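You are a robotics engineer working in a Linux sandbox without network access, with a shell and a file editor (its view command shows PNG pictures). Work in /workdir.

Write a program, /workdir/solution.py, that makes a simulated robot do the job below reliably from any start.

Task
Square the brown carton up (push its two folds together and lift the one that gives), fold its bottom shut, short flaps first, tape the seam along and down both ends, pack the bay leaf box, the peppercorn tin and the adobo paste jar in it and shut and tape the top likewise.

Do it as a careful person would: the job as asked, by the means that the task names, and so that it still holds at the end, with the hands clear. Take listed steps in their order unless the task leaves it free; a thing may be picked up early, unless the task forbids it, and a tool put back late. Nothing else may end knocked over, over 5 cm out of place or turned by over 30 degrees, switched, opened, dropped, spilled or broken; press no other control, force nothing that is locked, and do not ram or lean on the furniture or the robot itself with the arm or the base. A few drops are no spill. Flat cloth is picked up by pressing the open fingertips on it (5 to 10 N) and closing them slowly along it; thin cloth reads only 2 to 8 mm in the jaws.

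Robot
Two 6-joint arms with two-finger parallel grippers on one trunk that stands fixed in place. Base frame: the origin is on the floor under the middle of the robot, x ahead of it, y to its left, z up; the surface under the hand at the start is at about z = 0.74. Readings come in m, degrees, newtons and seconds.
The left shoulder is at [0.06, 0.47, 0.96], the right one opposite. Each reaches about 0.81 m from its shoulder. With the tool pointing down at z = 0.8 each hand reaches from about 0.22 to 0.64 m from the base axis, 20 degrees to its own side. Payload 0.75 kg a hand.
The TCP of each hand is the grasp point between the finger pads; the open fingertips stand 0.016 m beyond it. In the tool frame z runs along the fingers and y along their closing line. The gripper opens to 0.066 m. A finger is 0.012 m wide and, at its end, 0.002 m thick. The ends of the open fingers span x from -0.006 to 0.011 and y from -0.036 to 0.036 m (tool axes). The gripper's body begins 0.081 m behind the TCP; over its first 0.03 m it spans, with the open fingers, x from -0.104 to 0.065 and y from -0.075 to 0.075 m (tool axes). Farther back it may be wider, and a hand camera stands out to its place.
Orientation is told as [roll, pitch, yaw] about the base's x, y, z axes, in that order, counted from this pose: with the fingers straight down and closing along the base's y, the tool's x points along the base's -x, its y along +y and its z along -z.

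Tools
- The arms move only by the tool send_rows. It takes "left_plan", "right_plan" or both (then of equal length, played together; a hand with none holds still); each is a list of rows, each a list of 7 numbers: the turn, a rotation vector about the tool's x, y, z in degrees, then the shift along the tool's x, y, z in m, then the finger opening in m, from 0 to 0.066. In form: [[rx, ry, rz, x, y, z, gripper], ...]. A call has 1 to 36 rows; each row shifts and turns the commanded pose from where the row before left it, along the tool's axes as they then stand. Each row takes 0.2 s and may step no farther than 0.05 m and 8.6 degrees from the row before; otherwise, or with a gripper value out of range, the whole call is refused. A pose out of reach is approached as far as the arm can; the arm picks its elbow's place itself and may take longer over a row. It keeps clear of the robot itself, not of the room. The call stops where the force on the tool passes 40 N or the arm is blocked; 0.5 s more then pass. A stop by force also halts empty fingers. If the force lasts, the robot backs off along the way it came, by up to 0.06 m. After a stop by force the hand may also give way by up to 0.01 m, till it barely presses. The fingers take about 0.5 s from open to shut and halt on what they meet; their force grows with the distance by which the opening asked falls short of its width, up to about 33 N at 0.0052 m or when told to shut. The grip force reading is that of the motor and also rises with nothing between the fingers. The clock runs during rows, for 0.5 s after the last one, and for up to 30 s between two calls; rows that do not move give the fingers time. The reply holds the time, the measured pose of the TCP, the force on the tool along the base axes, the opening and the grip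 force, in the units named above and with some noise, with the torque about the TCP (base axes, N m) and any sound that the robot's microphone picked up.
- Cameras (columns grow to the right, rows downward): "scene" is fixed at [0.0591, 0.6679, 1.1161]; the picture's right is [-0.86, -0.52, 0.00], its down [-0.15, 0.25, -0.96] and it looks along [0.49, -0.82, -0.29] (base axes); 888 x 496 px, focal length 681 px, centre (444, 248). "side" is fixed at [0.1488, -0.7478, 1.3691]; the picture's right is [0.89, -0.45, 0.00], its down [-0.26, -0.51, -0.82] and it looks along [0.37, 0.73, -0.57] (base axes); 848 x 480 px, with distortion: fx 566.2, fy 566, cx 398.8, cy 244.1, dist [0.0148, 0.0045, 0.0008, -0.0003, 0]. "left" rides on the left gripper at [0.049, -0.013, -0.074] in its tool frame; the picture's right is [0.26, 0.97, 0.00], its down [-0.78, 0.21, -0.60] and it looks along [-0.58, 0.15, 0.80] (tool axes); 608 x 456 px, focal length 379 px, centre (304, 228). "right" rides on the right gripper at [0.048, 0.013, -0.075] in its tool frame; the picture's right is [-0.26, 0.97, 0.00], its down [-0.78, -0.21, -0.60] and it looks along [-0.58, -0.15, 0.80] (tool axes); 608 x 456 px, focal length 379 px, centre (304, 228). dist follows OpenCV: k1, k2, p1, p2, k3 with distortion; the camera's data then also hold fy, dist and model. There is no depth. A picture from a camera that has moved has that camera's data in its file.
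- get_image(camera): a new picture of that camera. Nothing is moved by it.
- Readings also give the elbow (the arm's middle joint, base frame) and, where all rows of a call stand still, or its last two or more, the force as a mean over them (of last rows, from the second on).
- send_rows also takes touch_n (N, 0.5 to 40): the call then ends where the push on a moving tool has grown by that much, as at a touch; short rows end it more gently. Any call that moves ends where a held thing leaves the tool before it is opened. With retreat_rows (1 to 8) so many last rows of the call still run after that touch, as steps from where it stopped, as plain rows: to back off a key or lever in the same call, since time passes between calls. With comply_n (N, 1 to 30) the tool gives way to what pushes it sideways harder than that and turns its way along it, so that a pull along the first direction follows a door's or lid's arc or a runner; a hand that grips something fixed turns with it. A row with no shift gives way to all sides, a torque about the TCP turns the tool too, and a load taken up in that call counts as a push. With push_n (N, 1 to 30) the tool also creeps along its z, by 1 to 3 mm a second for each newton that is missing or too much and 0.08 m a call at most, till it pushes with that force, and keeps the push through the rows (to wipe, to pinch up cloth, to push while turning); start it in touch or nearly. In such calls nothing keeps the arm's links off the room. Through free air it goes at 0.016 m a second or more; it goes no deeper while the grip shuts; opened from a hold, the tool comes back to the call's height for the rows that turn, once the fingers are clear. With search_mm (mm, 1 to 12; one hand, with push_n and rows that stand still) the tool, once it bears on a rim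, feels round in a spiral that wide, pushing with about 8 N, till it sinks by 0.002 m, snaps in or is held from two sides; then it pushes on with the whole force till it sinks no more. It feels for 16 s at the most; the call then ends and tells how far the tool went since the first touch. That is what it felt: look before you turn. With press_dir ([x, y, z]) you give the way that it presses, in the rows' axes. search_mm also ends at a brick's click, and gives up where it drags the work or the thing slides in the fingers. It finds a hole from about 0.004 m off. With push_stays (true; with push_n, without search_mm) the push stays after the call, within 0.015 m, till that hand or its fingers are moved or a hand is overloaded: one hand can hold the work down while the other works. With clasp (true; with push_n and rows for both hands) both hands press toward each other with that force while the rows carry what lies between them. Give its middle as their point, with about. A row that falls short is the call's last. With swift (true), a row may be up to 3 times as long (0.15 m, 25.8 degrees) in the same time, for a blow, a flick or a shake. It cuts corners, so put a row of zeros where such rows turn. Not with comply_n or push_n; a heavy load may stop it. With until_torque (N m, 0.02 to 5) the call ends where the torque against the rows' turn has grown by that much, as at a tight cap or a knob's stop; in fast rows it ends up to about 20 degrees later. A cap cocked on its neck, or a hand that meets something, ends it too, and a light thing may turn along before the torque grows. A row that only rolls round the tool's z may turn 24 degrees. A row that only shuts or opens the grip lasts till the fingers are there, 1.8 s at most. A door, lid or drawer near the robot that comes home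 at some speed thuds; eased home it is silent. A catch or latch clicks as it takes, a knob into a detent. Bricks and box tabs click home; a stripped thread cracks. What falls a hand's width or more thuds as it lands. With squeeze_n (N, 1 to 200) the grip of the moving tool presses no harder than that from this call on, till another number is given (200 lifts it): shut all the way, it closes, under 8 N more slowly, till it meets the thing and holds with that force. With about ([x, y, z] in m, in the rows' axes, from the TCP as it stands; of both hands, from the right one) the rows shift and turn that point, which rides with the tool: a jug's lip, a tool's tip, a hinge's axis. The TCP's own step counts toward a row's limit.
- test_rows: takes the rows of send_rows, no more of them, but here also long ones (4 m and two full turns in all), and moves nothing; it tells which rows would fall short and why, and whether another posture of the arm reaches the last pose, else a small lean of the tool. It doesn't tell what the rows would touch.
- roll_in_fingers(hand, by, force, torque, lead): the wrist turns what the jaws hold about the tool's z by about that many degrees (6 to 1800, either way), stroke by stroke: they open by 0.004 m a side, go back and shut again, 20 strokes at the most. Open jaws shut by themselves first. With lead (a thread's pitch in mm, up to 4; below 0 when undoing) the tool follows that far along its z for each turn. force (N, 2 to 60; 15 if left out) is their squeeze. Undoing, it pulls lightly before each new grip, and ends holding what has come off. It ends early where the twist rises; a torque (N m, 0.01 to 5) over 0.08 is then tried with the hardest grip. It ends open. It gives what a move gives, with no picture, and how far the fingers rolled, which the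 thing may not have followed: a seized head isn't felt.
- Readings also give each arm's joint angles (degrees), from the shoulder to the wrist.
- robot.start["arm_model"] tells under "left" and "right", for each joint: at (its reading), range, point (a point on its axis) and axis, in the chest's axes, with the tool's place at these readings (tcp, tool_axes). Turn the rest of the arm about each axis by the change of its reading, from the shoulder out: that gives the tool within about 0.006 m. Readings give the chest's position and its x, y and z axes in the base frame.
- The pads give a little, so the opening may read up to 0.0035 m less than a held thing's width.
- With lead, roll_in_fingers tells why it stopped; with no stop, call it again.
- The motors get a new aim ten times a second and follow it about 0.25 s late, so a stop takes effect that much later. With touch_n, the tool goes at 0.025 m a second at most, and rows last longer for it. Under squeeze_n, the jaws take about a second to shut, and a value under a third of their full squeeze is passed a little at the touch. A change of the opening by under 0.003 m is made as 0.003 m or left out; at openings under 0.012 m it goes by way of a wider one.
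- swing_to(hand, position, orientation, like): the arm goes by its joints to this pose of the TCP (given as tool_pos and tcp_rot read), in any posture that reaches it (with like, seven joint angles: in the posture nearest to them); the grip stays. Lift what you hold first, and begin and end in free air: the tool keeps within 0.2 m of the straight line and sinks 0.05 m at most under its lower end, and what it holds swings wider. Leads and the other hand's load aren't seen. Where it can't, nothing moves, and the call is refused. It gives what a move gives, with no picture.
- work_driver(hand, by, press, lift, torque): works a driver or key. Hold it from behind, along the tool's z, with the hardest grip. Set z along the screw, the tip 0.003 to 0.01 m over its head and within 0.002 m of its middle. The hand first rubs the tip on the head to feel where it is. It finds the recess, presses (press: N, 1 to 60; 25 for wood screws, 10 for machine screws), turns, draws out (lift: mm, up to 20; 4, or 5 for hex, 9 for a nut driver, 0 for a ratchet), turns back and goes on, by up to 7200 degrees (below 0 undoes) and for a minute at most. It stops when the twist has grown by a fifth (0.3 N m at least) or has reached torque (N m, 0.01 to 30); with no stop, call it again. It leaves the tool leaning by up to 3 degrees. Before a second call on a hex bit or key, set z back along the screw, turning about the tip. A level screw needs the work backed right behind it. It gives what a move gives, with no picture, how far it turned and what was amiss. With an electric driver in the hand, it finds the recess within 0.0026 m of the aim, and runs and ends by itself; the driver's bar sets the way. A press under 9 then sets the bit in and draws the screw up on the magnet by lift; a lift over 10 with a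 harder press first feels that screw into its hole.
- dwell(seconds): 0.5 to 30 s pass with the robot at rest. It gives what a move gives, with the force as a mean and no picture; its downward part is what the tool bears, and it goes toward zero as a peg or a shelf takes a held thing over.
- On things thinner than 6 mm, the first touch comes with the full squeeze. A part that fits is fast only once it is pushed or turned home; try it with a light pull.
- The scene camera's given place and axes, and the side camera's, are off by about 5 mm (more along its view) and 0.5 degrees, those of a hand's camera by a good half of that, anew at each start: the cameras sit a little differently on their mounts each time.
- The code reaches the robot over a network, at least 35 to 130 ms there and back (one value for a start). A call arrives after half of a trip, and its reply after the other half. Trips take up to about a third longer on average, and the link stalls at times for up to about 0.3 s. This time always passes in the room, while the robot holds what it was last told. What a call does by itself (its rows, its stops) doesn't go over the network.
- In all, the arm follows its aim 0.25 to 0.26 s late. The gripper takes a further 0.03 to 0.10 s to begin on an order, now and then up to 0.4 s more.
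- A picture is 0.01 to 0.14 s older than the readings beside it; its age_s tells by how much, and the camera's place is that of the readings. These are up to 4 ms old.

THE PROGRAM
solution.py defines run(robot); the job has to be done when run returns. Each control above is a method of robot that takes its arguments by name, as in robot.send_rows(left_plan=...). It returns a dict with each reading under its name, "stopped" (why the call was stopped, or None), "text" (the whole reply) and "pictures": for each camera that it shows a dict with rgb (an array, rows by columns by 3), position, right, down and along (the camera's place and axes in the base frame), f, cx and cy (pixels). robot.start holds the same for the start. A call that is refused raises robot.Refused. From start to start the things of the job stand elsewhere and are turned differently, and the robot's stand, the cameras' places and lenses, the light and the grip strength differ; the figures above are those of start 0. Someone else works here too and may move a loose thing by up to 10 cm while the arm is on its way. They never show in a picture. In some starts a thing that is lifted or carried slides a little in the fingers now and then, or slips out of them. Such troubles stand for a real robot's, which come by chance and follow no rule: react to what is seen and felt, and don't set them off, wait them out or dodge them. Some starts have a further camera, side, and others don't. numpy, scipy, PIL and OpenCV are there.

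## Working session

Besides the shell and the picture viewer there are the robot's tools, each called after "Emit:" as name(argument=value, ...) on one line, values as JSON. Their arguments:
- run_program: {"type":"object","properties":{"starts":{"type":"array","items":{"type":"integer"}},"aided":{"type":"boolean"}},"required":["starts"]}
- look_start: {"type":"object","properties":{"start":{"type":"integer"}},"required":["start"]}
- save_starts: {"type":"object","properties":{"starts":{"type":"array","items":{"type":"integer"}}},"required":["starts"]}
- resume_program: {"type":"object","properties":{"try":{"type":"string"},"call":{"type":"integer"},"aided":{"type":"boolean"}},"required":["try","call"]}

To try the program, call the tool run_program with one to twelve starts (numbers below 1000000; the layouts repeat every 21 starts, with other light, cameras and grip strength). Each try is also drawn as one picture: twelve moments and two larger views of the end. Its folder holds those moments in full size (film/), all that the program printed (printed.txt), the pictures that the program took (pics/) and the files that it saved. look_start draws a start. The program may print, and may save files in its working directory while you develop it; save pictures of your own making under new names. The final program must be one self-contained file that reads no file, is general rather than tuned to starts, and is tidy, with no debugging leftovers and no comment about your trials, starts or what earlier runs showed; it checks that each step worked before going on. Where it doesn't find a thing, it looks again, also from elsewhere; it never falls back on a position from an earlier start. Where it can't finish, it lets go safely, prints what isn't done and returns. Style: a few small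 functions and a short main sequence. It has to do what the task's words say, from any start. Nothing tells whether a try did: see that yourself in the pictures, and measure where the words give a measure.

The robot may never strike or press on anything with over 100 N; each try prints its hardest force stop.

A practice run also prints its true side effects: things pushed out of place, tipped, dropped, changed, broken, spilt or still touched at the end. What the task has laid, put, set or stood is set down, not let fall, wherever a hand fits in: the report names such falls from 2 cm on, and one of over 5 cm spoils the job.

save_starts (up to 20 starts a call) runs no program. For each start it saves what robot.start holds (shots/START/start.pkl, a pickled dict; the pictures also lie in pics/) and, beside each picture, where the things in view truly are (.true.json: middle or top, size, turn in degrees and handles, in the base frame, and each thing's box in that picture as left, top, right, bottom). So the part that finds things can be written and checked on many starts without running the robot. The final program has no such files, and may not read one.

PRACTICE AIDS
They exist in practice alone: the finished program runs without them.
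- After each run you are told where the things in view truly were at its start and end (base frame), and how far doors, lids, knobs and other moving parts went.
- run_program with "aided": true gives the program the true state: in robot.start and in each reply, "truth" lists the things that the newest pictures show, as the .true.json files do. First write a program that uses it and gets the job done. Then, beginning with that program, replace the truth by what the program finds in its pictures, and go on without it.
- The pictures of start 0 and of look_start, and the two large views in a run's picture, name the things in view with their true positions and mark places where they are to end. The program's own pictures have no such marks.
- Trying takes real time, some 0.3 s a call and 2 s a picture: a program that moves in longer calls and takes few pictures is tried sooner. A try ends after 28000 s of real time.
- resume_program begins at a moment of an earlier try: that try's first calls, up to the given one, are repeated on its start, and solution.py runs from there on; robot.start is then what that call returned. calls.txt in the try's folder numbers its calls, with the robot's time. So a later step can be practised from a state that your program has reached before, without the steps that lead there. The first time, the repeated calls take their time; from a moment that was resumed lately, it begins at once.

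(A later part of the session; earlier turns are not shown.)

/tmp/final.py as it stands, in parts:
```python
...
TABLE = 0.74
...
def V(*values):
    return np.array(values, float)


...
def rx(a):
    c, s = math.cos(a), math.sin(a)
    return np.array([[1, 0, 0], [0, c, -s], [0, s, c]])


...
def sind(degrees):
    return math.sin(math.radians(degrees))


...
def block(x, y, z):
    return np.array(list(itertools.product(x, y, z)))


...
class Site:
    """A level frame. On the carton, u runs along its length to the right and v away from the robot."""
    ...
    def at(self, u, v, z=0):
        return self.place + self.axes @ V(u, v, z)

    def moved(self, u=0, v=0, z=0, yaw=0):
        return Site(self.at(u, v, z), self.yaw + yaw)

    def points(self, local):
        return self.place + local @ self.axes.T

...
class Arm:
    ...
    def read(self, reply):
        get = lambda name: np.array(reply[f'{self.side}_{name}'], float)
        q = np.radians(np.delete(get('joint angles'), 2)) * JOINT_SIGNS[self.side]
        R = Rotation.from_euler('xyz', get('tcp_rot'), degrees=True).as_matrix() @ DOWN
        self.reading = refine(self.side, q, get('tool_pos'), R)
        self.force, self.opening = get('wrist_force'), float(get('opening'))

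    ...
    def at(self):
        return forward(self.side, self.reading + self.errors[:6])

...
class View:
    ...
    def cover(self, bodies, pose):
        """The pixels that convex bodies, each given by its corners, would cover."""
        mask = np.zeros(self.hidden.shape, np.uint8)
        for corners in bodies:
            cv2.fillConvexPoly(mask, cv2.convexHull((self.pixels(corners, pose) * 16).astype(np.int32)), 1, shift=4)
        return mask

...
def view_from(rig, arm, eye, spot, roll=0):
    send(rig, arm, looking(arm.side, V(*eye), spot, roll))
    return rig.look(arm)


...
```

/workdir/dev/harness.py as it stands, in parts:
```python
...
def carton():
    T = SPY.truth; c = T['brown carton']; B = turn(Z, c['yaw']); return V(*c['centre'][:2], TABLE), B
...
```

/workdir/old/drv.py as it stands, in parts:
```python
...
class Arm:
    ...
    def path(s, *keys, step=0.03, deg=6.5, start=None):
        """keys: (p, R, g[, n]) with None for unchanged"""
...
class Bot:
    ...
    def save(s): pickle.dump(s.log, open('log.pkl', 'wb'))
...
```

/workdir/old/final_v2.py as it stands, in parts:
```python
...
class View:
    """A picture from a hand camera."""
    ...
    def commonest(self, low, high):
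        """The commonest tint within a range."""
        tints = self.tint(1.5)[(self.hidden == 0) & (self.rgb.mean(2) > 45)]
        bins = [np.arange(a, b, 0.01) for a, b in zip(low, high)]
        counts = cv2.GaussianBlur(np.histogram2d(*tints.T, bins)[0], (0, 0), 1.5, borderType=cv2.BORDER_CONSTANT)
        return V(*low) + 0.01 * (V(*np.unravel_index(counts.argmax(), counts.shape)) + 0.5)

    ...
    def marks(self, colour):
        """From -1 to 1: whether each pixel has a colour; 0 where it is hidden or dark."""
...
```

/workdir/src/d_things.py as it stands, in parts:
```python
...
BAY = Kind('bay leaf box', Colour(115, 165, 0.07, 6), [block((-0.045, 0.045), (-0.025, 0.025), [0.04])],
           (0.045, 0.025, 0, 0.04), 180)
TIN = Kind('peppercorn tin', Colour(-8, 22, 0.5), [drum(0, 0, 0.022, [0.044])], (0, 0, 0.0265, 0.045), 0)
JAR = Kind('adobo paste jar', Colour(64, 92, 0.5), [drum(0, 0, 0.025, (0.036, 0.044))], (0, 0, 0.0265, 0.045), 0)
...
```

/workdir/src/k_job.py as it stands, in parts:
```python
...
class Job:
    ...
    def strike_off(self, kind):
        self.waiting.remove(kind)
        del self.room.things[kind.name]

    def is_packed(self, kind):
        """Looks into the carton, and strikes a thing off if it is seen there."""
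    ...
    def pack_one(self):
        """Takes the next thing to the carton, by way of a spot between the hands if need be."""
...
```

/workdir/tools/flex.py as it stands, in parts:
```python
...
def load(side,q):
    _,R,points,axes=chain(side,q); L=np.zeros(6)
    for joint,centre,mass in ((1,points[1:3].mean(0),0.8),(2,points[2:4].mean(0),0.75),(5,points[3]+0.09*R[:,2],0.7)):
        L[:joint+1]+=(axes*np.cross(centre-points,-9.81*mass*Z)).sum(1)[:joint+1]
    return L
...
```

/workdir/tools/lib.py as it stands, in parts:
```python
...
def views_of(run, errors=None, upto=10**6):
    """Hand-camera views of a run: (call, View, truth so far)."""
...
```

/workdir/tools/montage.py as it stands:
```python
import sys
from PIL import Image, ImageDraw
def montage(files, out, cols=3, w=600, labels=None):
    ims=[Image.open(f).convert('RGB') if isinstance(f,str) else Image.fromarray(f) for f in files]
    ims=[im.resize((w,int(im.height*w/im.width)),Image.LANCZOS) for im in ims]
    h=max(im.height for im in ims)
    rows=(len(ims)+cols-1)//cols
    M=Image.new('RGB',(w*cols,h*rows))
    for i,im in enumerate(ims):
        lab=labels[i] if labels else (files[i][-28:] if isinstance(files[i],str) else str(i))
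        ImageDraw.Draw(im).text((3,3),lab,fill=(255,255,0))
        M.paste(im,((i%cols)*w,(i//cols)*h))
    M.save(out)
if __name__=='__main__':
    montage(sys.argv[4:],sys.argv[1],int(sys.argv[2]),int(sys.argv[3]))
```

```bash
cd /workdir && sed -n 1800,2222p solution.py
```

```text
    item = Site(item.place - 0.012 * heading(straight.azimuth), straight.azimuth)
    rig.one(arm, arm.line(in_reach(arm.side, grasping(kind, item, straight, 0)), step=0.004))
    release(rig, arm)
    return item


def ferry(rig, arm, pose):
    """Carries a thing to a pose: level and straight if the joints can follow, else higher up, as a swing dips."""
    joints = [inverse(arm.side, p, R) for p, R, _, _ in [arm.pose, *arm.line(pose, step=0.025)]]
    if any(q is None for q in joints) or np.abs(np.diff(joints, axis=0)).max() > 0.3:
        rig.one(arm, arm.line(in_reach(arm.side, raised(arm.pose, 0.07)), step=0.02))
        send(rig, arm, in_reach(arm.side, raised(pose, 0.07)))
    rig.one(arm, arm.line(pose, step=0.025))


def put_down(rig, arm, kind, item, grasp):
    pose = grasping(kind, item, grasp, 0)
    ferry(rig, arm, raised(pose, LIFT[arm.side]))
    rig.one(arm, arm.line(raised(pose, 0.02), step=0.02))
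    rig.settle(arm)
    rig.one(arm, arm.line(raised(pose, -0.002), step=0.005))
    check_held(arm, kind)
    release(rig, arm)


def in_carton(kind, box, u, v, z, lean=0):
    """The pose that holds a thing so far toward its corner and so high; on the near side it is steeper, to reach."""
    end, side = SLOTS[kind.name]
    tilt = PACKING_TILT - 13 * (side < 0 and z > 0.15)
    axes = turn(box.v, -end * lean) @ box.axes @ pointing(90 * side, tilt)
    return box.at(end * u, side * v, kind.hull[3] - 0.005 + z), axes


def put_in(rig, kind, box):
    """Lowers a thing between the open flaps and lets go of it in its corner; the hand always leaves as it came."""
    arm = rig.right
    way = [in_carton(kind, box, *stage) for stage in
           ((0, 0.018, 0.205), (0, 0.018, 0.155), (0, 0.041, 0.135), (0, 0.042, 0.06), (0.04, 0.042, 0.025, 9))]
    way_back = [in_carton(kind, box, 0.04, 0.042, 0.04, 9), *way[-2::-1]]
    ferry(rig, arm, (*way[0], 0))
    rig.settle(arm)
    try:
        rig.move(right=arm.line(*way[1:], step=0.012))
        rig.settle(arm)
        rig.move(right=arm.line(in_carton(kind, box, 0.04, 0.042, 0.007, 9), step=0.005))
        check_held(arm, kind)
        rig.move(right=arm.line(*[(None, None, 0.062)] * 3))
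    finally:
        rig.move(right=arm.line(*[pose for pose in way_back if pose[0][2] > arm.at[0][2]], step=0.012))


def toppling(side, lie, site, tilt, angle, gap=0):
    """The shut fingertips on the left face of a thing on edge, when it has tipped by an angle to its right."""
    _, half, _, height = lie.hull
    point = site.at(0, -half) + site.axes @ turn(X, angle) @ V(0, 2 * half + 0.003 + gap, height - 0.012)
    return with_tip(point, pointing(bearing(site.place - SHOULDER[side]), tilt), 0)


def topple(rig, room, lie, site):
    """Pushes a thing that stands on edge over: onto its underside, unless there is no room on that side."""
    length, half, _, height = lie.hull
    last, alone = bearing((height, 2 * half)) + 12, [room.things[lie.name][0]]

    def cost(choice):
        arm, way, tilt = choice
        poses = [toppling(arm.side, lie, way, tilt, *stage) for stage in ((0, 0.025), (last, 0))]
        landing = way.points(block((-length, length), (-half - height - 0.02, 0), [0.02]))
        return (sum(room.strain(arm.side, pose, alone) for pose in poses) + room.crowding(landing, alone)
                + over(room.front + 0.03, landing[:, 0].mean(), 0.005)
                + 10 * (way is not site and lie.period > 180) + tilt / 15)
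    arm, site, tilt = min(itertools.product(rig.arms, [site, site.moved(yaw=180)], (15, 30, 45)), key=cost)
    start = toppling(arm.side, lie, site, tilt, 0, 0.025)
    park(rig, rig.left if arm is rig.right else rig.right)
    send(rig, arm, in_reach(arm.side, raised(start, 0.12)))
    rig.one(arm, arm.line(raised(start, 0.025)))
    rig.settle(arm)
    lower_round(rig, arm, start)
    arc = [toppling(arm.side, lie, site, tilt, angle) for angle in np.linspace(0, last, 9)]
    rig.one(arm, arm.line(*arc, step=0.005))
    rig.one(arm, arm.line(in_reach(arm.side, raised(arm.pose, 0.12))))


def find_lying(rig, room, arm, kind):
    """The site of a thing that may have fallen; it is first laid as it should lie."""
    lies = LIES.get(kind.name, [kind])
    for _ in range(7):
        before = room.site(kind)
        lie, site = search(rig, arm, lies, before)
        if not room.note(kind, site).near(before, 0.05, 1000):      # it is seen better from right above
            continue
        if lie is GUN_UPSIDE_DOWN:
            room.note(kind, turn_gun_over(rig, site, room.parking))
        elif lie.hull == kind.hull:
            return site
        else:
            topple(rig, room, lie, site)
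    raise Trouble(f'the {kind.name} could not be laid flat')


# ---------------------------------------------------------------- the job

class Job:
    """The steps of the job. Each sees what came of it, and can be begun again after trouble."""

    def __init__(self, rig):
        self.rig = rig
        self.guesses = []               # what the carton may be like, the likeliest first
        self.in_hand = None             # the arm that holds something, what that is, and how to put it back
        self.lost = None                # the arm that has lost something, and what
        self.waiting = [BAY, TIN, JAR]
        self.flaws = []
        self.room = self.carton = self.views = self.landing = self.gun_home = None

    def survey(self):
        rig = self.rig
        flat, views = calibrate(rig)
        foot = flat.points(FLAT_RIM)[:, 0]
        room = self.room = Room(min(0.29, foot.min()), foot.max() + 0.02)
        if room.back < 0.57:
            behind = V(room.back, HOME.place[1], TABLE)
            view = view_from(rig, rig.right, behind + V(-0.17, 0, 0.42), behind)
            room.back = max(room.back, bare_depth(view, behind))
        for arm, kind, side in ((rig.right, GUN, V(0.45, -0.57, TABLE)), (rig.left, TRAY, V(0.48, 0.15, TABLE))):
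            room.note(kind, look_for(rig, arm, kind, find(views, kind, side, 0.3) or Site(side, 0)))
        tray = room.site(TRAY)
        for kind in self.waiting:
            room.note(kind, look_for(rig, rig.left, kind, find(views, kind, tray.place, 0.15) or tray))
        park(rig, rig.left)
        self.gun_home, self.carton = room.site(GUN), Carton(flat, 'lying', STANDING, True, 88)

    def make_room(self):
        """Chooses where to work, and moves the gun aside if it is in the way there."""
        room = self.room
        squaring = squaring_site(room, self.carton.site, [GUN])
        inverted = closing_site(room, self.carton.but(lie='inverted'), [GUN])
        upright = closing_site(room, self.carton.but(lie='upright'), [GUN, *self.waiting])
        self.landing = {'inverted': landing_site(room, UPEND, inverted, 0), 'lying': lying_site(room),
                        'upright': landing_site(room, STAND_UP, upright, 0.07)}
        clasps = [(squaring, UPEND, False), (self.landing['inverted'], UPEND, True),
                  (self.landing['lying'], STAND_UP, False), (self.landing['upright'], STAND_UP, True)]
        handy = Site(np.minimum(self.gun_home.place, V(0.49, 0, TABLE)), self.gun_home.yaw)
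        room.parking = parking_site(room, handy, squaring, clasps)
        if not parking_site(room, room.site(GUN), squaring, clasps[:2]).near(room.site(GUN), 0.012, 5):
            self.fetch_gun()
            self.lay_gun(room.parking)

    def fetch_gun(self):
        gun = find_lying(self.rig, self.room, self.rig.right, GUN)
        self.in_hand = self.rig.right, GUN, lambda: self.lay_gun(self.room.parking)
        take_gun(self.rig, gun)
        if cosd(gun.yaw - self.room.parking.yaw) < 0.7:
            bring_round(self.rig, raised(pivoting(self.room.parking, 44), 0.07))

    def lay_gun(self, site):
        lay_gun_down(self.rig, self.room.note(GUN, site))
        self.in_hand = None

    def return_gun(self):
        for _ in range(3):
            if find_lying(self.rig, self.room, self.rig.right, GUN).near(self.gun_home, 0.025, 15):
                return
            self.fetch_gun()
            self.lay_gun(self.gun_home)
        raise Trouble('the tape gun is not in its place')

    def see(self, arms=None):
        """Finds the carton again, and which of the guesses about it is right."""
        for _ in range(3):
            self.views = carton_views(self.rig, arms or self.rig.arms, self.guesses[0])
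            fits = sorted((fit_carton(self.views, guess) for guess in self.guesses), key=lambda fit: -fit[0])
            if {SHUT, AJAR} <= {guess.flaps for guess in self.guesses}:
                is_shut = slot_width(self.views[-1], fits[0][2].rim) < 0.005
                fits = [fit for fit in fits if (fit[2].flaps == SHUT) == is_shut]
            _, share, best = fits[0]
            self.carton = best.but(site=best.site.facing(np.mean([guess.site.yaw for guess in self.guesses])))
            if share > 0.4 and self.carton.site.near(self.guesses[0].site, 0.05, 360):
                self.guesses = [self.carton]
                return self.carton
            self.guesses = [guess.but(site=Site(self.carton.site.place, guess.site.yaw)) for guess in self.guesses]
        raise Trouble('the carton is not seen as it should be')

    def expect(self, **changes):
        """Notes what a move should make of the carton, beside what it was before."""
        self.guesses = [self.carton.but(**changes), self.carton]

    def carry(self, choose):
        """Carries the carton to the site that is chosen for it, unless it may stay where it is."""
        for _ in range(3):
            before, goal = self.carton, choose()
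            if before.site.near(goal, 0.012, 5):
                return
            self.expect(site=goal)
            tumble(self.rig, before.site, goal, shifting(self.room, before, goal))
            self.see()
        raise Trouble('the carton could not be moved to its place')

    def place_flat(self):
        for tries in range(8):
            flat = look_for(self.rig, self.rig.right, FLAT, self.carton.site.moved(u=0.075)).moved(u=-0.075)
            self.carton = self.carton.but(site=flat, skew=90)
            goal = squaring_site(self.room, flat)
            if flat.near(goal, 0.006 + 0.002 * tries, 2 + 0.5 * tries):
                return
            degrees = goal.yaw - flat.yaw
            stop = swivelling_site(self.room, flat, goal) if abs(degrees) > 2 else goal
            if abs(degrees) > 2 and flat.near(stop, 0.025, 1):
                self.expect(site=swivelled(flat, degrees))
                swivel(self.rig, flat, degrees)
            else:
                self.expect(site=Site(stop.place, flat.yaw))
                slide(self.rig, flat, stop.place)
            self.carton = self.guesses[0]
        raise Trouble('the flat carton could not be moved to its place')

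    def square_up(self):
        for _ in range(3):
            if self.carton.lie != 'lying' or self.carton.skew < 5:
                return
            if self.carton.skew > 80:
                self.place_flat()
            self.guesses = [self.carton.but(skew=skew) for skew in (0, 40, 85)]
            square(self.rig, self.carton.site, min(84, 90 - self.carton.skew))
            self.see()
        raise Trouble('the carton does not stay square')

    def upend(self):
        self.square_up()
        self.turn_over(UPEND)

    def turn_over(self, how):
        before = self.carton
        if before.lie == how.before:
            self.expect(site=self.landing[how.after], lie=how.after, flaps=STANDING, open_below=how is UPEND,
                        skew=before.skew * (how is UPEND))
            tumble(self.rig, before.site, self.landing[how.after], how)
            self.see()
        if self.carton.lie != how.after:
            raise Trouble('the carton did not turn over')

    def shut(self):
        """Folds the upper flaps, and leaves the left hand holding the long ones down."""
        rig = self.rig
        self.carry(lambda: closing_site(self.room, self.carton, [GUN, BOX], self.carton.site))
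        fold_short = fold_short_together if self.carton.open_below else fold_short_in_turn
        for before, after, fold in ((STANDING, SHORT_IN, fold_short), (SHORT_IN, NEAR_IN, fold_near_flap)):
            if self.carton.flaps == before:
                self.expect(flaps=after)
                fold(rig, self.carton.rim)
                if self.see().flaps != after:
                    raise Trouble('a flap did not stay folded')
        before = self.carton
        if before.flaps == SHUT:
            return take_hold(rig, before.rim)
        self.guesses = [before.but(flaps=flaps) for flaps in (SHUT, AJAR, NEAR_IN)]
        fold_long_flaps(rig, before.rim, 30 * (before.flaps == AJAR))
        if self.see([rig.right]).flaps != SHUT:
            raise Trouble('the long flaps are not shut')

    def tape_end(self, last=False):
        """Shuts the carton, and tapes the right half of its seam and the end wall below that."""
        rig = self.rig
        for _ in range(3):
            self.shut()
            rim = self.carton.rim
            self.guesses = [self.carton, self.carton.but(flaps=AJAR)]
            self.fetch_gun()
            tape_half(rig, rim)
            let_go(rig, rim)
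            self.lay_gun(self.gun_home if last else self.room.parking)
            if self.see().flaps != SHUT:
                raise Trouble('the tape does not hold the flaps')
            if is_taped(rig, self.carton.rim):
                return
        self.flaws.append('the tape has a gap')

    def turn_round(self):
        """Turns the carton end for end, in three stages."""
        last = closing_site(self.room, self.carton, [GUN, BOX]).moved(yaw=-180)
        for yaw in (-130, -220, last.yaw):
            before = self.carton
            if before.site.yaw > yaw + 12:
                goal = last if yaw == last.yaw else turning_site(self.room, before, yaw)
                self.expect(site=goal)
                steer(self.rig, before.rim, led_to(before, goal))
                if self.see().site.yaw > goal.yaw + 12:
                    raise Trouble('the carton did not turn round')
        self.carton = self.carton.but(site=self.carton.site.moved(yaw=180))
        self.guesses = [self.carton]

    def next_to_pack(self):
        """The first thing that can be packed with ease, or else the easiest, and its route."""
        routes = []
        for kind in self.waiting:
            routes.append((*route(self.room, kind), kind))
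            if routes[-1][0] < 9:
                break
        cost, grasp, relay, kind = min(routes, key=lambda choice: choice[0])
        if cost > 200:
            raise Trouble(f'the {kind.name} is out of reach')
        return kind, grasp, relay

    def strike_off(self, kind):
        self.waiting.remove(kind)
        del self.room.things[kind.name]

    def is_packed(self, kind):
        """Looks into the carton, and strikes a thing off if it is seen there."""
        box = self.carton.site
        view = view_from(self.rig, self.rig.right, box.at(0, 0, 0.38), box.place, 40)
        inside = view.cover([box.points(block((-0.105, 0.105), (-0.07, 0.07), (0.01, 0.05)))], view.pose)
        if (view.marks(kind.colour)[inside > 0] > 0.5).sum() < 300:
            return False
        self.strike_off(kind)
        return True

    def pack_one(self):
        """Takes the next thing to the carton, by way of a spot between the hands if need be."""
        rig, room = self.rig, self.room
        room.note(BOX, self.carton.site)
        for _ in range(6):
            kind, grasp, relay = self.next_to_pack()
            arm = getattr(rig, grasp.side)
            park(rig, rig.left if arm is rig.right else rig.right)
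            before = room.site(kind)
            item = room.note(kind, look_for(rig, arm, kind, before))
            if not item.near(before, 0.02, 360) or kind.period and abs(sind(item.yaw - before.yaw)) > 0.17:
                continue
            self.in_hand = arm, kind, lambda: put_down(rig, arm, kind, item, grasp)
            item = close_on(rig, arm, kind, item, grasp)
            if abs(grasp.lean) > 7:
                room.note(kind, turn_in_place(rig, arm, kind, item, grasp))
            elif relay:
                lift_up(rig, arm, kind)
                put_down(rig, arm, kind, room.note(kind, relay[0]), relay[1])
            else:
                lift_up(rig, arm, kind)
                put_in(rig, kind, self.carton.site)
                self.in_hand = None
                if not self.is_packed(kind):
                    self.flaws.append(f'the {kind.name} is not seen in the carton')
                    self.strike_off(kind)
                return self.see()
            self.in_hand = None
        raise Trouble(f'the {kind.name} could not be brought to the carton')

    def pack(self, count):
        while len(self.waiting) > 3 - count:
            self.pack_one()

    def withdraw(self):
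        """Lifts both hands clear; puts back what one of them holds, or looks for what it has lost."""
        rig = self.rig
        rig.move(*[arm.line(*way_out(arm), step=0.015) for arm in rig.arms])
        for arm in rig.arms:
            if arm.adrift:
                rig.anchor(arm)
        if self.in_hand:
            arm, kind, put_back = self.in_hand
            if arm.grip == 0 and arm.opening > 0.012:
                put_back()
            elif arm.grip == 0:
                self.lost = arm, kind
                self.room.note(kind, Site(V(*arm.at[0][:2], TABLE), self.room.site(kind).yaw))
            arm.load, arm.lever, self.in_hand = (0, NONE), NONE, None
        if self.lost:
            arm, kind = self.lost
            if kind is GUN or not self.is_packed(kind):
                find_lying(rig, self.room, arm, kind)
            self.lost = None

    def insist(self, step, times=8):
        """Tries a step till it works; after trouble, withdraws and looks at the carton first."""
        for tries in range(times):
            try:
                if tries:
                    self.withdraw()
                    if self.guesses:
                        self.see()
                return step()
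            except (Trouble, ValueError, self.rig.robot.Refused) as error:
                trouble = error
        raise Trouble(trouble)

    def give_up(self):
        """Puts down what is held, returns the gun if that can be done, and takes the hands away."""
        for step in filter(None, (self.withdraw, self.gun_home and self.return_gun, self.withdraw)):
            try:
                self.insist(step, 1)
            except Trouble as trouble:
                print('Not cleared away, as', trouble)


def steps_of(job):
    return [('finding the things', job.survey),
            ('making room', job.make_room),
            ('squaring the carton up', job.square_up),
            ('turning its bottom up', job.upend),
            ('shutting its bottom and taping one end', job.tape_end),
            ('turning it round', job.turn_round),
            ('taping the other end of its bottom', job.tape_end),
            ('laying it on its side', lambda: job.turn_over(LAY_BACK)),
            ('standing it up', lambda: job.turn_over(STAND_UP)),
            *[(f'packing thing {count} of 3', lambda count=count: job.pack(count)) for count in (1, 2, 3)],
            ('shutting its top and taping one end', job.tape_end),
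            ('turning it round again', job.turn_round),
            ('taping the other end of its top', lambda: job.tape_end(last=True)),
            ('putting the tape gun back', job.return_gun)]


def run(robot):
    job = Job(Rig(robot))
    steps = steps_of(job)
    try:
        while steps:
            job.insist(steps[0][1])
            del steps[0]
    except Trouble as trouble:
        print(f'Stopped, as {trouble}. Not done:', '; '.join(name for name, _ in steps))
        job.give_up()
    for flaw in job.flaws:
        print('Not sure to be right:', flaw)
    if not steps and not job.flaws:
        print('The carton is packed, and taped below and above.')
```

```bash
cd /workdir && sed -n 380,450p solution.py; grep -n "SLOTS" solution.py | head -3; sed -n 1,40p tools/glare.py
```

```text
            halted = [arm for arm in paths if reply['stopped']
                      or f'{arm.side} hand out of reach' in reply['text'] and np.linalg.norm(arm.miss()) > shortfall]
            for arm in halted:
                arm.halted()
            if halted:
                raise Trouble(reply['stopped'] or f'the {halted[0].side} hand fell short')
            if 'thud' in self.heard and self.right.load[0] > 0.4:
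                raise Trouble('the tape gun was heard to fall')

    def go(self, left, right, step=0.03):
        """Moves each hand that is given a pose there along a straight line."""
        self.move(*[pose and arm.line(pose, step=step) for arm, pose in zip(self.arms, (left, right))])

    def travel(self, left, right, near=(EASY_WRIST, EASY_WRIST)):
        """Swings each hand that is given a pose there through free air, and sees that it arrives."""
        paths = [pose and arm.swing(*pose[:3], like) for arm, pose, like in zip(self.arms, (left, right), near)]
        self.move(*paths, shortfall=np.inf)
        for arm, path in zip(self.arms, paths):
            if path and (np.abs(arm.reading - arm.target).max() > 0.2 or np.linalg.norm(arm.miss()) > 0.02):
                self.anchor(arm)

    def anchor(self, arm):
        """Gives an arm its commanded pose and posture outright, where rows only add to the last."""
        p, R = arm.command()
        try:
            reply = self.robot.swing_to(
                hand=arm.side, position=p.tolist(),
                orientation=Rotation.from_matrix(R @ DOWN).as_euler('xyz', degrees=True).tolist(),
                like=np.insert(np.degrees(arm.target * JOINT_SIGNS[arm.side]), 2, 0).tolist())
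        except self.robot.Refused as refusal:
            arm.halted()
            raise Trouble(f'the {arm.side} arm cannot swing: {refusal}') from None
        arm.aim, arm.adrift = (p, R), False
        arm.read(reply)

    def follow(self, hands, angles, strength=1.15):
        """Bends a flap by the poses hands(angle, strength), and adapts the strength to how the flap keeps up."""
        for angle in angles:
            pushes = [strong[3] - weak[3] for weak, strong in zip(hands(angle, 0), hands(angle, 1))]
            for _ in range(3):
                self.go(*hands(angle, strength), 0.007)
                behind = sum(push @ arm.miss() for arm, push in zip(self.arms, pushes))
                give = sum(push @ arm.compliance() @ push for arm, push in zip(self.arms, pushes))
                strength = np.clip(strength + np.clip(0.6 * behind / give, -0.25, 0.2), 0.5, 1.9)
                if behind < 0.007 * np.linalg.norm(pushes, axis=1).max():
                    break
        return strength

    def one(self, arm, path, **options):
        self.move(**{arm.side: path}, **options)

    def wait(self, seconds):
        reply = self.robot.dwell(seconds=seconds)
        for arm in self.arms:
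            arm.read(reply)

    def settle(self, *arms, within=0.0015):
        """Corrects hands in free air till they are where they were sent."""
        for _ in range(3):
            again = {}
            for arm in arms:
                if np.linalg.norm(arm.miss()) > within:
                    miss = arm.reading - arm.target
                    wrong = np.abs(miss) > np.radians([0.08, 0.08, 0.08, 0.3, 0.15, 0.6])
                    arm.trim += miss * wrong
                    arm.way[wrong] = -np.sign(miss[wrong])
                    again[arm.side] = [arm.pose]
            if not again:
                break
            self.move(**again)

1689:SLOTS = {BAY.name: (-1, 1), TIN.name: (1, 1), JAR.name: (1, -1)}      # corners of the carton
1827:    end, side = SLOTS[kind.name]
# glare.py RUNS : old and new choice of the tin's and jar's place on stored pairs of views
import sys; exec(open('/workdir/tools/lib.py').read())
def aim(v):
    p,R=v.pose; d=(R@rx(math.radians(8)))[:,2]; return p+d*(TABLE+0.03-p[2])/d[2]
out=[]
for d in sorted(sum([glob.glob(f'/workdir/runs/{r}_*') for r in sys.argv[2:]],[])):
    try: vs=views_of(d.split('/')[-1])
    except Exception as e: print(d,'skip',repr(e)[:60]); continue
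    for (c0,a,_),(c1,b,T) in zip(vs,vs[1:]):
        if a.arm.side!=b.arm.side or c1-c0>4 or not hasattr(a.arm,'grey') or a.arm.grey is None: continue
        spot=aim(b)
        if np.linalg.norm(aim(a)-spot)>0.02 or b.pose[0][2]<1.0: continue
        for kind in (TIN,JAR):
            t=T.get(kind.name)
            if not t or t['call']<c0: continue
            true=V(*t['centre'])
            if np.linalg.norm((true-spot)[:2])>0.13 or true[2]>0.7655 and true[1]<-0.08: continue
            res=[]
            for views in ([a,b],[a],[b]):
                rough=find(views,kind,spot,0.16)
                if rough:
                    px,share,site=fit_thing(views,kind,rough); res.append((px,share,np.linalg.norm((site.place-true)[:2])))
                else: res.append((0,0,9))
            out.append((d[-12:],c1,kind.name[:3],np.linalg.norm((true-spot)[:2]),res))
pickle.dump(out,open(sys.argv[1],'wb')); print(len(out))
```

```bash
cd /workdir && cat > tools/inside.py <<'E'
# inside.py RUN : jar / tin / bay coloured pixels in each look into the carton (neutral table tint estimated from first pictures)
import sys, glob, json, os, numpy as np, cv2
from PIL import Image
sys.path.insert(0,'/workdir'); import importlib.util
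spec=importlib.util.spec_from_file_location('S','/workdir/old/final_v2.py'); S=importlib.util.module_from_spec(spec); spec.loader.exec_module(S)
class A: grey=np.zeros(2)
def view(f,grey):
    v=S.View.__new__(S.View); v.arm=A(); v.arm.grey=grey
    v.rgb=cv2.GaussianBlur(np.array(Image.open(f).convert('RGB')).astype(np.float32),(0,0),0.7); v.hidden=np.zeros(v.rgb.shape[:2],np.float32); return v
for d in sorted(glob.glob(f'/workdir/runs/{sys.argv[1]}_*')):
    fs=sorted(glob.glob(d+'/pics/*_right.png'),key=lambda f:int(os.path.basename(f).split('_')[0]))
    grey=np.median([view(f,0).commonest((-0.12,-0.05),(0.2,0.3)) for f in fs[2:7]],axis=0); out=[]
    for f in fs:
        j=json.load(open(f[:-3]+'json')); p=j['position']
        if 1.07<p[2]<1.135 and j['along'][2]<-0.94 and -0.30<p[1]<-0.05 and 0.28<p[0]<0.56 and int(os.path.basename(f).split('_')[0])>380:
            v=view(f,grey); out.append((os.path.basename(f)[:3],[int((v.marks(k.colour)[60:240,180:440]>0.5).sum()) for k in (S.BAY,S.TIN,S.JAR)]))
    print(d[-3:],out)
E
python3 tools/inside.py 097; grep -n "get_image" runs/097_start536/calls.txt | sed -n '1,200p' | awk -F: '{print $2}' | awk '$1>480 && $1<640' | head -40
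```

```text
531 [('479', [5200, 0, 292]), ('541', [5061, 1657, 66]), ('597', [5226, 1607, 3302])]
535 [('474', [5237, 0, 129]), ('530', [5235, 1612, 26]), ('585', [5254, 1632, 2476])]
536 [('480', [5297, 0, 91]), ('539', [5366, 1536, 26]), ('597', [5213, 1488, 324])]
537 [('527', [5078, 0, 126]), ('588', [5077, 1555, 33]), ('625', [5177, 1573, 1302])]
539 [('456', [5179, 0, 82]), ('490', [4854, 1743, 7]), ('548', [5453, 1797, 3152])]
541 [('449', [5445, 0, 197]), ('553', [4917, 1888, 16]), ('610', [4746, 1848, 2304])]
542 [('463', [5352, 0, 13]), ('494', [5194, 1632, 0]), ('554', [5280, 1644, 1384])]
543 [('451', [4732, 0, 0]), ('476', [4637, 0, 309]), ('540', [4749, 1688, 35]), ('599', [4785, 1733, 3154])]
544 [('463', [5187, 0, 47]), ('523', [5269, 1669, 7]), ('582', [5133, 1679, 390])]
545 [('516', [5237, 0, 1134]), ('568', [5203, 1542, 516]), ('621', [5151, 1546, 1131])]
546 [('503', [5445, 0, 692]), ('558', [5459, 1793, 233]), ('612', [5570, 1810, 1127])]
547 [('584', [5040, 0, 107]), ('642', [4951, 1594, 8]), ('700', [4976, 1585, 967])]
486 884.2 s get_image
488 889.5 s get_image
489 889.6 s get_image
492 900.1 s get_image
494 905.6 s get_image
497 910.6 s get_image
499 911.8 s get_image
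504 917.6 s get_image
506 919.7 s get_image
514 938.7 s get_image
516 944.4 s get_image
519 949.2 s get_image
521 950.3 s get_image
529 958.5 s get_image
531 962.0 s get_image
542 984.1 s get_image
544 989.4 s get_image
545 989.5 s get_image
561 1019.4 s get_image
562 1019.5 s get_image
592 1093.8 s get_image
593 1093.9 s get_image
624 1134.6 s get_image
625 1134.6 s get_image
```

```bash
cd /workdir && cat > /tmp/m.py <<'E'
import sys; sys.argv=['x','none']; exec(open('/workdir/tools/inside.py').read())
cases=[('545','516'),('545','568'),('546','503'),('531','479'),('536','597'),('544','582')]
im=Image.new('RGB',(400*6//2*1,600*1+0)); im=Image.new('RGB',(1200,1200))
for i,(s,c) in enumerate(cases):
    d=f'/workdir/runs/097_start{s}'; fs=sorted(glob.glob(d+'/pics/*_right.png'),key=lambda f:int(os.path.basename(f).split('_')[0]))
    grey=np.median([view(f,0).commonest((-0.12,-0.05),(0.2,0.3)) for f in fs[2:7]],axis=0)
    v=view(f'{d}/pics/{c}_right.png',grey); a=np.clip(v.rgb,0,255).astype(np.uint8); b=a.copy(); b[v.marks(S.JAR.colour)>0.5]=(0,255,255)
    for k,x in enumerate((a,b)): im.paste(Image.fromarray(x[0:300,110:510]),((i%3)*400,(i//3)*600+k*300))
im.save('/tmp/m.png')
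E
python3 /tmp/m.py
```

```text
(no output)
```

View /tmp/m.png

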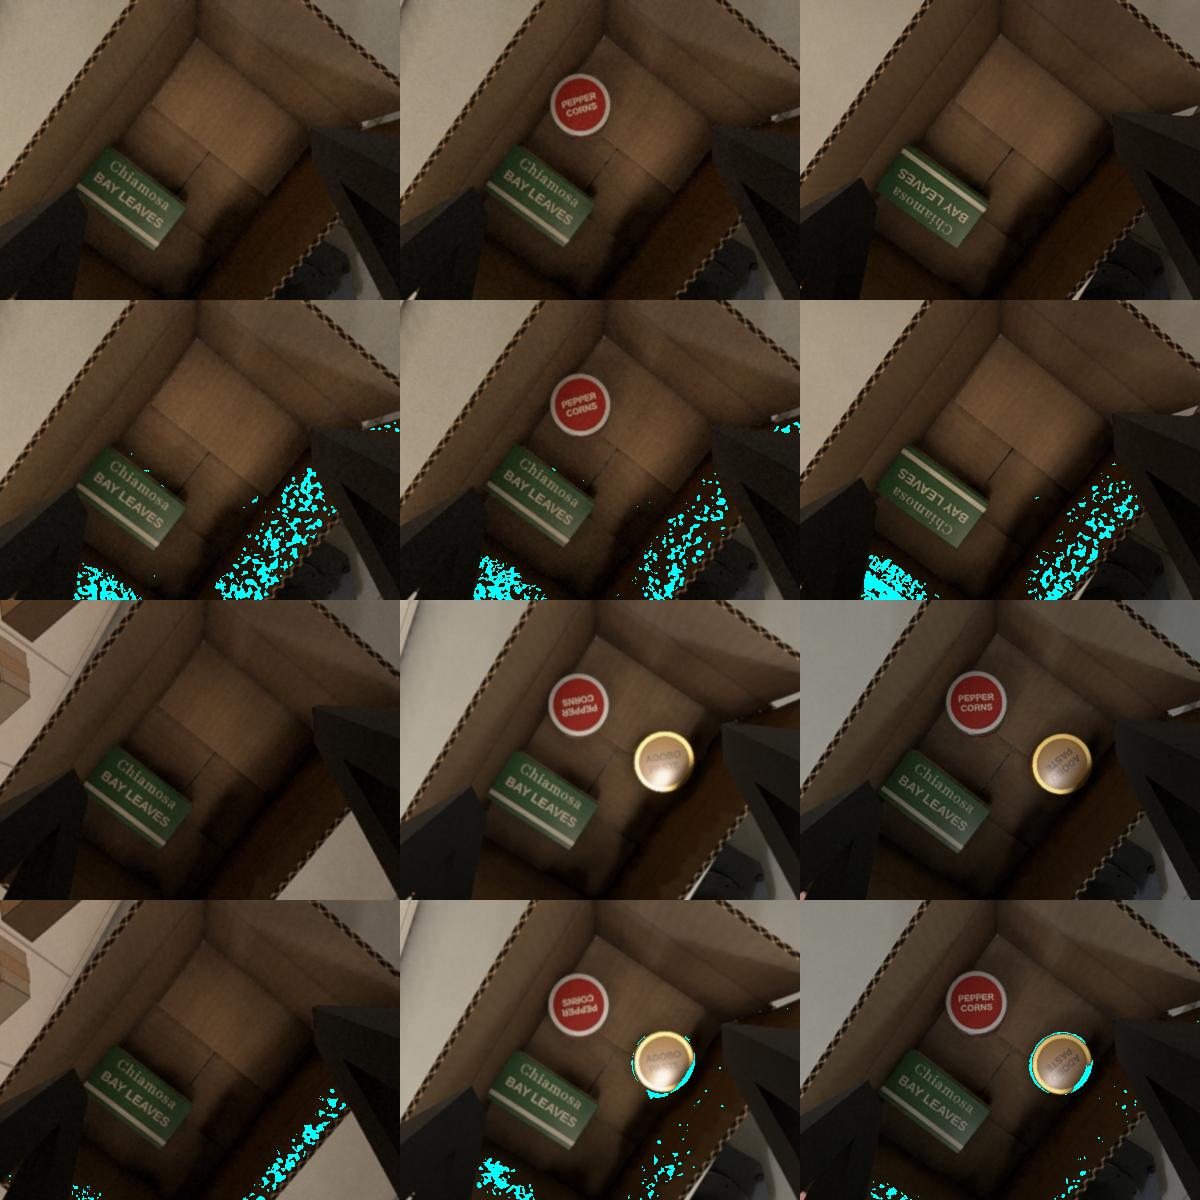

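```bash
cd /workdir && cat tools/lib.py; ls runs | cut -c1-3 | uniq -c | tr '\n' ' '; echo; for r in 085 088 090 093 095 096 097; do d=$(ls -d runs/${r}_* 2>/dev/null| head -1); echo $d $(ls $d/pics 2>/dev/null | wc -l); done; grep -n "def is_packed" -B2 -A14 src/k_job.py; df -h /workdir | tail -1
```

```text
import sys, pickle, json, glob, time
sys.path.insert(0,'/workdir/tools')
for _f in sorted(glob.glob('/workdir/src/[a-x]_*.py')): exec(compile(open(_f).read(),_f,'exec'))
np.set_printoptions(precision=4, suppress=True, linewidth=170)
from montage import montage
def layout(s):
    T={}
    for f in glob.glob(f'/workdir/shots/{s}/pics/*.true.json'):
        for t in json.load(open(f))['things']: T[t['name'].replace('brown carton ','')]=t
    i=T['inside']; B=turn(Z,i['yaw']); c=V(*i['top'][:2],TABLE)+B@V(0,0.0447,0)
    return T,c,i['yaw']
def rectify(view,o,ea,eb,ra,rb,res,grid=0.01,gamma=0.7):
    a=np.arange(ra[0],ra[1],res); b=np.arange(rb[1],rb[0],-res); A,B=np.meshgrid(a,b)
    u=view.pixels(o+A[...,None]*ea+B[...,None]*eb).astype(np.float32)
    im=cv2.remap(view.rgb,u[...,0],u[...,1],cv2.INTER_CUBIC); im=(255*(np.clip(im,0,255)/255.)**gamma).astype(np.uint8)
    if grid:
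        ov=im.copy()
        for k in range(int(np.ceil(ra[0]/grid)),int(ra[1]/grid)+1):
            x=int(round((k*grid-ra[0])/res)); cv2.line(ov,(x,0),(x,len(b)),(0,255,255) if k%5==0 else (0,90,255),1)
        for k in range(int(np.ceil(rb[0]/grid)),int(rb[1]/grid)+1):
            y=int(round((rb[1]-k*grid)/res)); cv2.line(ov,(0,y),(len(a),y),(0,255,255) if k%5==0 else (0,90,255),1)
        im=cv2.addWeighted(im,0.7,ov,0.3,0)
        for k in range(int(np.ceil(ra[0]/grid/5)),int(ra[1]/grid/5)+1): cv2.putText(im,str(int(round(k*5000*grid))),(int((k*5*grid-ra[0])/res),12),0,0.45,(255,255,0))
        for k in range(int(np.ceil(rb[0]/grid/5)),int(rb[1]/grid/5)+1): cv2.putText(im,str(int(round(k*5000*grid))),(0,int((rb[1]-k*5*grid)/res)),0,0.45,(255,255,0))
    return im
def loadpic(f):
    p=json.load(open(f.replace('.png','.json'))); p={k:np.array(v) if isinstance(v,list) else v for k,v in p.items()}; p['rgb']=cv2.imread(f)[...,::-1].copy(); return p
class FakeArm:
    def __init__(s,side,pic,errors,opening=OPEN,near=None):
        s.side=side; s.errors=errors; s.opening=opening; place,axes=mount(side)
        R=np.column_stack([pic['right'],pic['down'],pic['along']])@axes.T; U,_,W=np.linalg.svd(R); R=U@W
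        s.reading=near if near is not None else inverse(side,pic['position']-R@place,R)
def views_of(run, errors=None, upto=10**6):
    """Hand-camera views of a run: (call, View, truth so far)."""
    d=glob.glob(f'/workdir/runs/{run}')[0]; log=pickle.load(open(d+'/log.pkl','rb')); fs=[f for f in sorted(glob.glob(d+'/pics/*.png'),key=lambda f:int(f.split('/')[-1].split('_')[0])) if '/000_' not in f]
    n=sum(e['name']=='get_image' for e in log); fs=fs[len(fs)-n:]; k=0; T={}; out=[]
    if errors is None and glob.glob(d+'/ck_*.pkl'): errors={s:a['errors'] for s,a in pickle.load(open(glob.glob(d+'/ck_*.pkl')[0],'rb'))['arms'].items()}
    for e in log:
        for t in e['rep'].get('truth',[]): T[t['name'].replace('brown carton ','')]=dict(t,call=e['call'])
        if e['name']=='get_image':
            side=e['kw']['camera']; f=fs[k]; k+=1
            if side not in('left','right') or e['call']>upto: continue
            assert side in f,(f,side)
            A=Arm.__new__(Arm); A.__dict__.update(e['arms'][side]); A.errors=errors[side] if errors else A.errors
            v=View(A,loadpic(f)); v.file=f; out.append((e['call'],v,dict(T)))
    return out
say=told=show=lambda *a,**k:None; FITS=[]
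      1 002       1 003       3 004       1 005       1 006      12 008       1 009       1 010       1 011       1 012       1 013       1 014       1 015       1 016       1 017       1 018       1 019       1 020       1 021       1 022       1 023       1 024       1 025       1 026       1 027       1 028       1 029       1 030       1 031       1 032       1 033       1 034       1 035       1 036       1 037       1 038       1 039       1 040       1 041       1 042       1 043       1 044       1 045       1 046       1 047       1 048       1 049       1 050       1 051       1 052       1 053       1 054       1 055       1 056       1 057       1 058       1 059       2 060       1 061       1 062       1 063       1 064       1 065      12 066      12 067      12 068      12 069      12 070       2 071      12 072      12 073      12 074       1 075       1 076      10 077       8 078      12 079       1 080       1 081      12 082       4 083       3 084      12 085       1 086       1 087      12 088      12 089      12 090       1 091       1 092       1 093       1 094      12 095      12 096      12 097 
runs/085_start465 288
runs/088_start477 284
runs/090_start493 266
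runs/093_start509 8
runs/095_start510 270
runs/096_start518 258
runs/097_start531 262
211-        del self.room.things[kind.name]
212-
213:    def is_packed(self, kind):
214-        """Looks into the carton, and strikes a thing off if it is seen there."""
215-        box = self.carton.site
216-        view = view_from(self.rig, self.rig.right, box.at(0, 0, 0.38), box.place, 40)
217-        inside = view.cover([box.points(block((-0.105, 0.105), (-0.07, 0.07), (0.01, 0.05)))], view.pose)
218-        say('    inside', [(k.name[:3], int((view.marks(k.colour)[inside > 0] > 0.5).sum())) for k in (BAY, TIN, JAR)])
219-        if (view.marks(kind.colour)[inside > 0] > 0.5).sum() < 300:
220-            return False
221-        self.strike_off(kind)
222-        return True
223-
224-    def pack_one(self):
225-        """Takes the next thing to the carton, by way of a spot between the hands if need be."""
226-        rig, room = self.rig, self.room
227-        room.note(BOX, self.carton.site)
/dev/vda        252G   11G   71G  13% /
```

```bash
cd /workdir && cat > tools/inside2.py <<'E'
# inside2.py OUT RUNS : old and new counts of each thing's colour in the looks into the carton, with whether it truly is there
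import sys; exec(open('/workdir/tools/lib.py').read())
from multiprocessing import Pool
def one(d):
    out=[]
    try: vs=views_of(d.split('/')[-1])
    except Exception as e: return []
    for c,v,T in vs:
        p,R=v.pose
        if c<380 or not(1.09<p[2]<1.135 and R[2,2]<-0.97 and -0.26<p[1]<-0.08) or 'inside' not in T: continue
        i=T['inside']; box=Site(V(*i['centre'][:2],TABLE),i['yaw'])
        if np.linalg.norm((p-box.place)[:2])>0.05: continue
        if abs(sind(box.yaw+90))>0.71: box=box.moved(yaw=90)
        inside=v.cover([box.points(block((-0.105,0.105),(-0.07,0.07),(0.01,0.05)))],v.pose)>0
        light=v.rgb.max(2); med=np.median(light[inside&(v.hidden==0)])
        for k in (BAY,TIN,JAR):
            t=T.get(k.name); there=t is not None and np.linalg.norm((V(*t['centre'])-box.place)[:2])<0.085
            m=(v.marks(k.colour)>0.5)&inside
            out.append((d[-12:],c,k.name[:3],there,med,[int((m&(light>f*med)).sum()) for f in (0,0.6,0.8,1.0)],v.file))
    return out
with Pool(6) as P: out=sum(P.map(one,sorted(sum([glob.glob(f'/workdir/runs/{r}_*') for r in sys.argv[2:]],[]))),[])
pickle.dump(out,open(sys.argv[1],'wb'))
for k in ('bay','pep','ado'):
    for there in (True,False):
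        a=np.array([o[5] for o in out if o[2]==k and o[3]==there])
        if len(a): print(k,there,len(a)); [print('    ',f,np.sort(a[:,j])[:8] if there else np.sort(a[:,j])[::-1][:8]) for j,f in enumerate((0,0.6,0.8,1.0))]
E
nproc; time python3 tools/inside2.py /tmp/in.pkl 072 073 074 077 078 079 082 085 088 089 095 096
```

```text
2multiprocessing.pool.RemoteTraceback: 
"""
Traceback (most recent call last):
  File "/workdir/tools/inside2.py", line 11, in one
    i=T['inside']; box=Site(V(*i['centre'][:2],TABLE),i['yaw'])
                               ~^^^^^^^^^^
KeyError: 'centre'
"""

The above exception was the direct cause of the following exception:

Traceback (most recent call last):
  File "/workdir/tools/inside2.py", line 21, in <module>
    with Pool(6) as P: out=sum(P.map(one,sorted(sum([glob.glob(f'/workdir/runs/{r}_*') for r in sys.argv[2:]],[]))),[])
                               ~~~~~^^^^^^^^^^^^^^^^^^^^^^^^^^^^^^^^^^^^^^^^^^^^^^^^^^^^^^^^^^^^^^^^^^^^^^^^^^^^^^^
KeyError: 'centre'

real	0m49.468s
user	1m20.498s
sys	0m12.522s
```

```bash
cd /workdir && python3 - <<'E'
exec(open('/workdir/tools/lib.py').read())
vs=views_of('096_start518')
for c,v,T in vs:
    p,R=v.pose
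    if c>380 and 1.09<p[2]<1.135 and R[2,2]<-0.97 and -0.26<p[1]<-0.08:
        d=(R@rx(math.radians(8)))[:,2]; print(c,p,p+d*(TABLE-p[2])/d[2]); last=T
for k,t in last.items(): print(k,{a:b for a,b in t.items() if a in('centre','top','yaw','call')})
E
```

```text
437 [ 0.432  -0.2387  1.1227] [ 0.4358 -0.2393  0.74  ]
474 [ 0.4373 -0.2391  1.1236] [ 0.4385 -0.2344  0.74  ]
530 [ 0.4365 -0.2403  1.1236] [ 0.4398 -0.2345  0.74  ]
brown carton {'centre': [0.368, -0.225, 0.792], 'yaw': 85.0, 'call': 530}
bay leaf box {'centre': [0.479, -0.186, 0.765], 'yaw': -6.0, 'call': 530}
inside {'top': [0.445, -0.232, 0.748], 'yaw': 85.0, 'call': 530}
peppercorn tin {'centre': [0.488, -0.274, 0.768], 'yaw': 38.0, 'call': 530}
adobo paste jar {'centre': [0.407, -0.27, 0.768], 'yaw': -84.0, 'call': 530}
back bottom flap {'centre': [0.484, -0.235, 0.742], 'call': 530}
back wall {'centre': [0.522, -0.238, 0.792], 'call': 530}
pink tray {'centre': [0.382, 0.063, 0.747], 'yaw': 101.0, 'call': 529}
back top flap {'centre': [0.521, -0.238, 0.881], 'call': 530}
front bottom flap {'centre': [0.407, -0.228, 0.742], 'call': 530}
left bottom flap {'centre': [0.438, -0.305, 0.746], 'call': 530}
left wall {'centre': [0.435, -0.343, 0.792], 'call': 530}
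red tape gun {'centre': [0.411, -0.69, 0.769], 'yaw': 13.0, 'call': 500}
front top flap {'centre': [0.369, -0.225, 0.881], 'call': 530}
left top flap {'centre': [0.435, -0.343, 0.877], 'call': 530}
leaflet {'centre': [0.723, -0.139, 0.873], 'yaw': -83.0, 'call': 529}
right wall {'centre': [0.455, -0.12, 0.792], 'call': 530}
right top flap {'centre': [0.455, -0.12, 0.877], 'call': 530}
right bottom flap {'centre': [0.452, -0.158, 0.746], 'call': 530}
```

```bash
cd /workdir && sed -i "s/i=T\['inside'\]; box=Site(V(\*i\['centre'\]\[:2\],TABLE),i\['yaw'\])/a=(R@rx(math.radians(8)))[:,2]; box=Site(p+a*(TABLE-p[2])\/a[2],T['inside']['yaw'])/; s/Pool(6)/Pool(2)/" tools/inside2.py && time python3 tools/inside2.py /tmp/in.pkl 072 073 074 077 078 079 082 085 088 089 095 096
```

```text
bay True 252
     0 [4060 4083 4199 4265 4287 4290 4307 4318]
     0.6 [3830 3847 3881 3973 4045 4060 4079 4125]
     0.8 [3203 3282 3317 3370 3437 3476 3548 3572]
     1.0 [1389 1400 1414 1653 1783 1787 1794 1914]
bay False 26
     0 [0 0 0 0 0 0 0 0]
     0.6 [0 0 0 0 0 0 0 0]
     0.8 [0 0 0 0 0 0 0 0]
     1.0 [0 0 0 0 0 0 0 0]
pep True 194
     0 [1359 1363 1364 1368 1388 1393 1394 1395]
     0.6 [1359 1363 1364 1368 1388 1393 1394 1395]
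     0.8 [1359 1363 1364 1368 1388 1393 1394 1395]
     1.0 [1359 1363 1364 1368 1388 1393 1394 1395]
pep False 84
     0 [0 0 0 0 0 0 0 0]
     0.6 [0 0 0 0 0 0 0 0]
     0.8 [0 0 0 0 0 0 0 0]
     1.0 [0 0 0 0 0 0 0 0]
ado True 102
     0 [234 263 283 372 381 386 462 466]
     0.6 [206 260 269 345 360 366 423 448]
     0.8 [175 236 239 255 300 316 331 383]
     1.0 [112 166 170 174 184 193 199 234]
ado False 176
     0 [1229  837  655  397  281  195  194  185]
     0.6 [127  93  28  15  12   9   8   8]
     0.8 [0 0 0 0 0 0 0 0]
     1.0 [0 0 0 0 0 0 0 0]
real	3m30.547s
user	4m54.551s
sys	0m47.485s
```

```bash
cd /workdir && python3 - <<'E'
import re
p='src/k_job.py'; s=open(p).read()
old=s[s.index('    def is_packed(self, kind):'):s.index('    def pack_one(self):')]
new='''    def is_packed(self, kind):
        """Looks into the carton, from a second place if need be, and strikes a thing off if it is seen there."""
        box = self.carton.site
        for u in (0, 0.07):
            if shows_inside(view_from(self.rig, self.rig.right, box.at(u, 0, 0.38), box.place, 40), box, kind):
                self.strike_off(kind)
                return True
        return False

'''
s=s.replace(old,new); open(p,'w').write(s)
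p='src/i_pack.py'; s=open(p).read()
new='''def shows_inside(view, box, kind):
    """Whether a thing's colour is seen on the carton's floor; deep shade is left out, as its colours are false."""
    floor = view.cover([box.points(block((-0.105, 0.105), (-0.07, 0.07), (0.01, 0.05)))], view.pose) > view.hidden
    light = view.rgb.max(2)[floor]
    return ((view.marks(kind.colour)[floor] > 0.5) & (light > 0.8 * np.median(light))).sum() > 100


def toppling('''
assert s.count('def toppling(')==1
s=s.replace('def toppling(',new); open(p,'w').write(s)
E
grep -n "def insist" -A22 src/k_job.py; cat src/z_main.py; sed -n 1,200p dev/h2.py | grep -n "def \|STOP" 
```

```text
277:    def insist(self, step, times=8):
278-        """Tries a step till it works; after trouble, withdraws and looks at the carton first."""
279-        for tries in range(times):
280-            try:
281-                if tries:
282-                    self.withdraw()
283-                    if self.guesses:
284-                        self.see()
285-                return step()
286-            except (Trouble, ValueError, self.rig.robot.Refused) as error:
287-                trouble = error
288-                say('TROUBLE', error, '@', [f.name for f in traceback.extract_tb(error.__traceback__)][1:])
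289-        raise Trouble(trouble)
290-
291-    def give_up(self):
292-        """Puts down what is held, returns the gun if that can be done, and takes the hands away."""
293-        for step in filter(None, (self.withdraw, self.gun_home and self.return_gun, self.withdraw)):
294-            try:
295-                self.insist(step, 1)
296-            except Trouble as trouble:
297-                print('Not cleared away, as', trouble)


def steps_of(job):
    return [('finding the things', job.survey),
            ('making room', job.make_room),
            ('squaring the carton up', job.square_up),
            ('turning its bottom up', job.upend),
            ('shutting its bottom and taping one end', job.tape_end),
            ('turning it round', job.turn_round),
            ('taping the other end of its bottom', job.tape_end),
            ('laying it on its side', lambda: job.turn_over(LAY_BACK)),
            ('standing it up', lambda: job.turn_over(STAND_UP)),
            *[(f'packing thing {count} of 3', lambda count=count: job.pack(count)) for count in (1, 2, 3)],
            ('shutting its top and taping one end', job.tape_end),
            ('turning it round again', job.turn_round),
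            ('taping the other end of its top', lambda: job.tape_end(last=True)),
            ('putting the tape gun back', job.return_gun)]


def run(robot):
    job = Job(Rig(robot))
    steps = steps_of(job)
    try:
        while steps:
            job.insist(steps[0][1])
            del steps[0]
    except Trouble as trouble:
        print(f'Stopped, as {trouble}. Not done:', '; '.join(name for name, _ in steps))
        job.give_up()
    for flaw in job.flaws:
        print('Not sure to be right:', flaw)
    if not steps and not job.flaws:
        print('The carton is packed, and taped below and above.')
6:def say(*a, **k): print(*a, **k, file=LOG, flush=True)
8:    def __init__(s, robot, first=0):
10:    def note(s, name, kw, rep):
24:    def __getattr__(s, name):
25:        def call(**kw):
29:def told(kind, site, text):
39:def peek(arm): SPY.rig.look(arm)
40:def show(tag='', thing=None):
52:def insist(job, step, times=8):
55:    if name == STOP: raise SystemError('stop')
57:def Rig(robot):
59:def run(robot):
```

```bash
cd /workdir && grep -il "slip\|left the tool\|leaves the tool\|has left" runs/0[6-9]*/printed.txt | wc -l; grep -ih "trouble" runs/0{72,73,74,77,78,79,82,85,88,89,95,96}_*/printed.txt | sed 's/[0-9.]\+/N/g' | cut -c1-130 | sort | uniq -c | sort -rn | head -40
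```

```text
0
```

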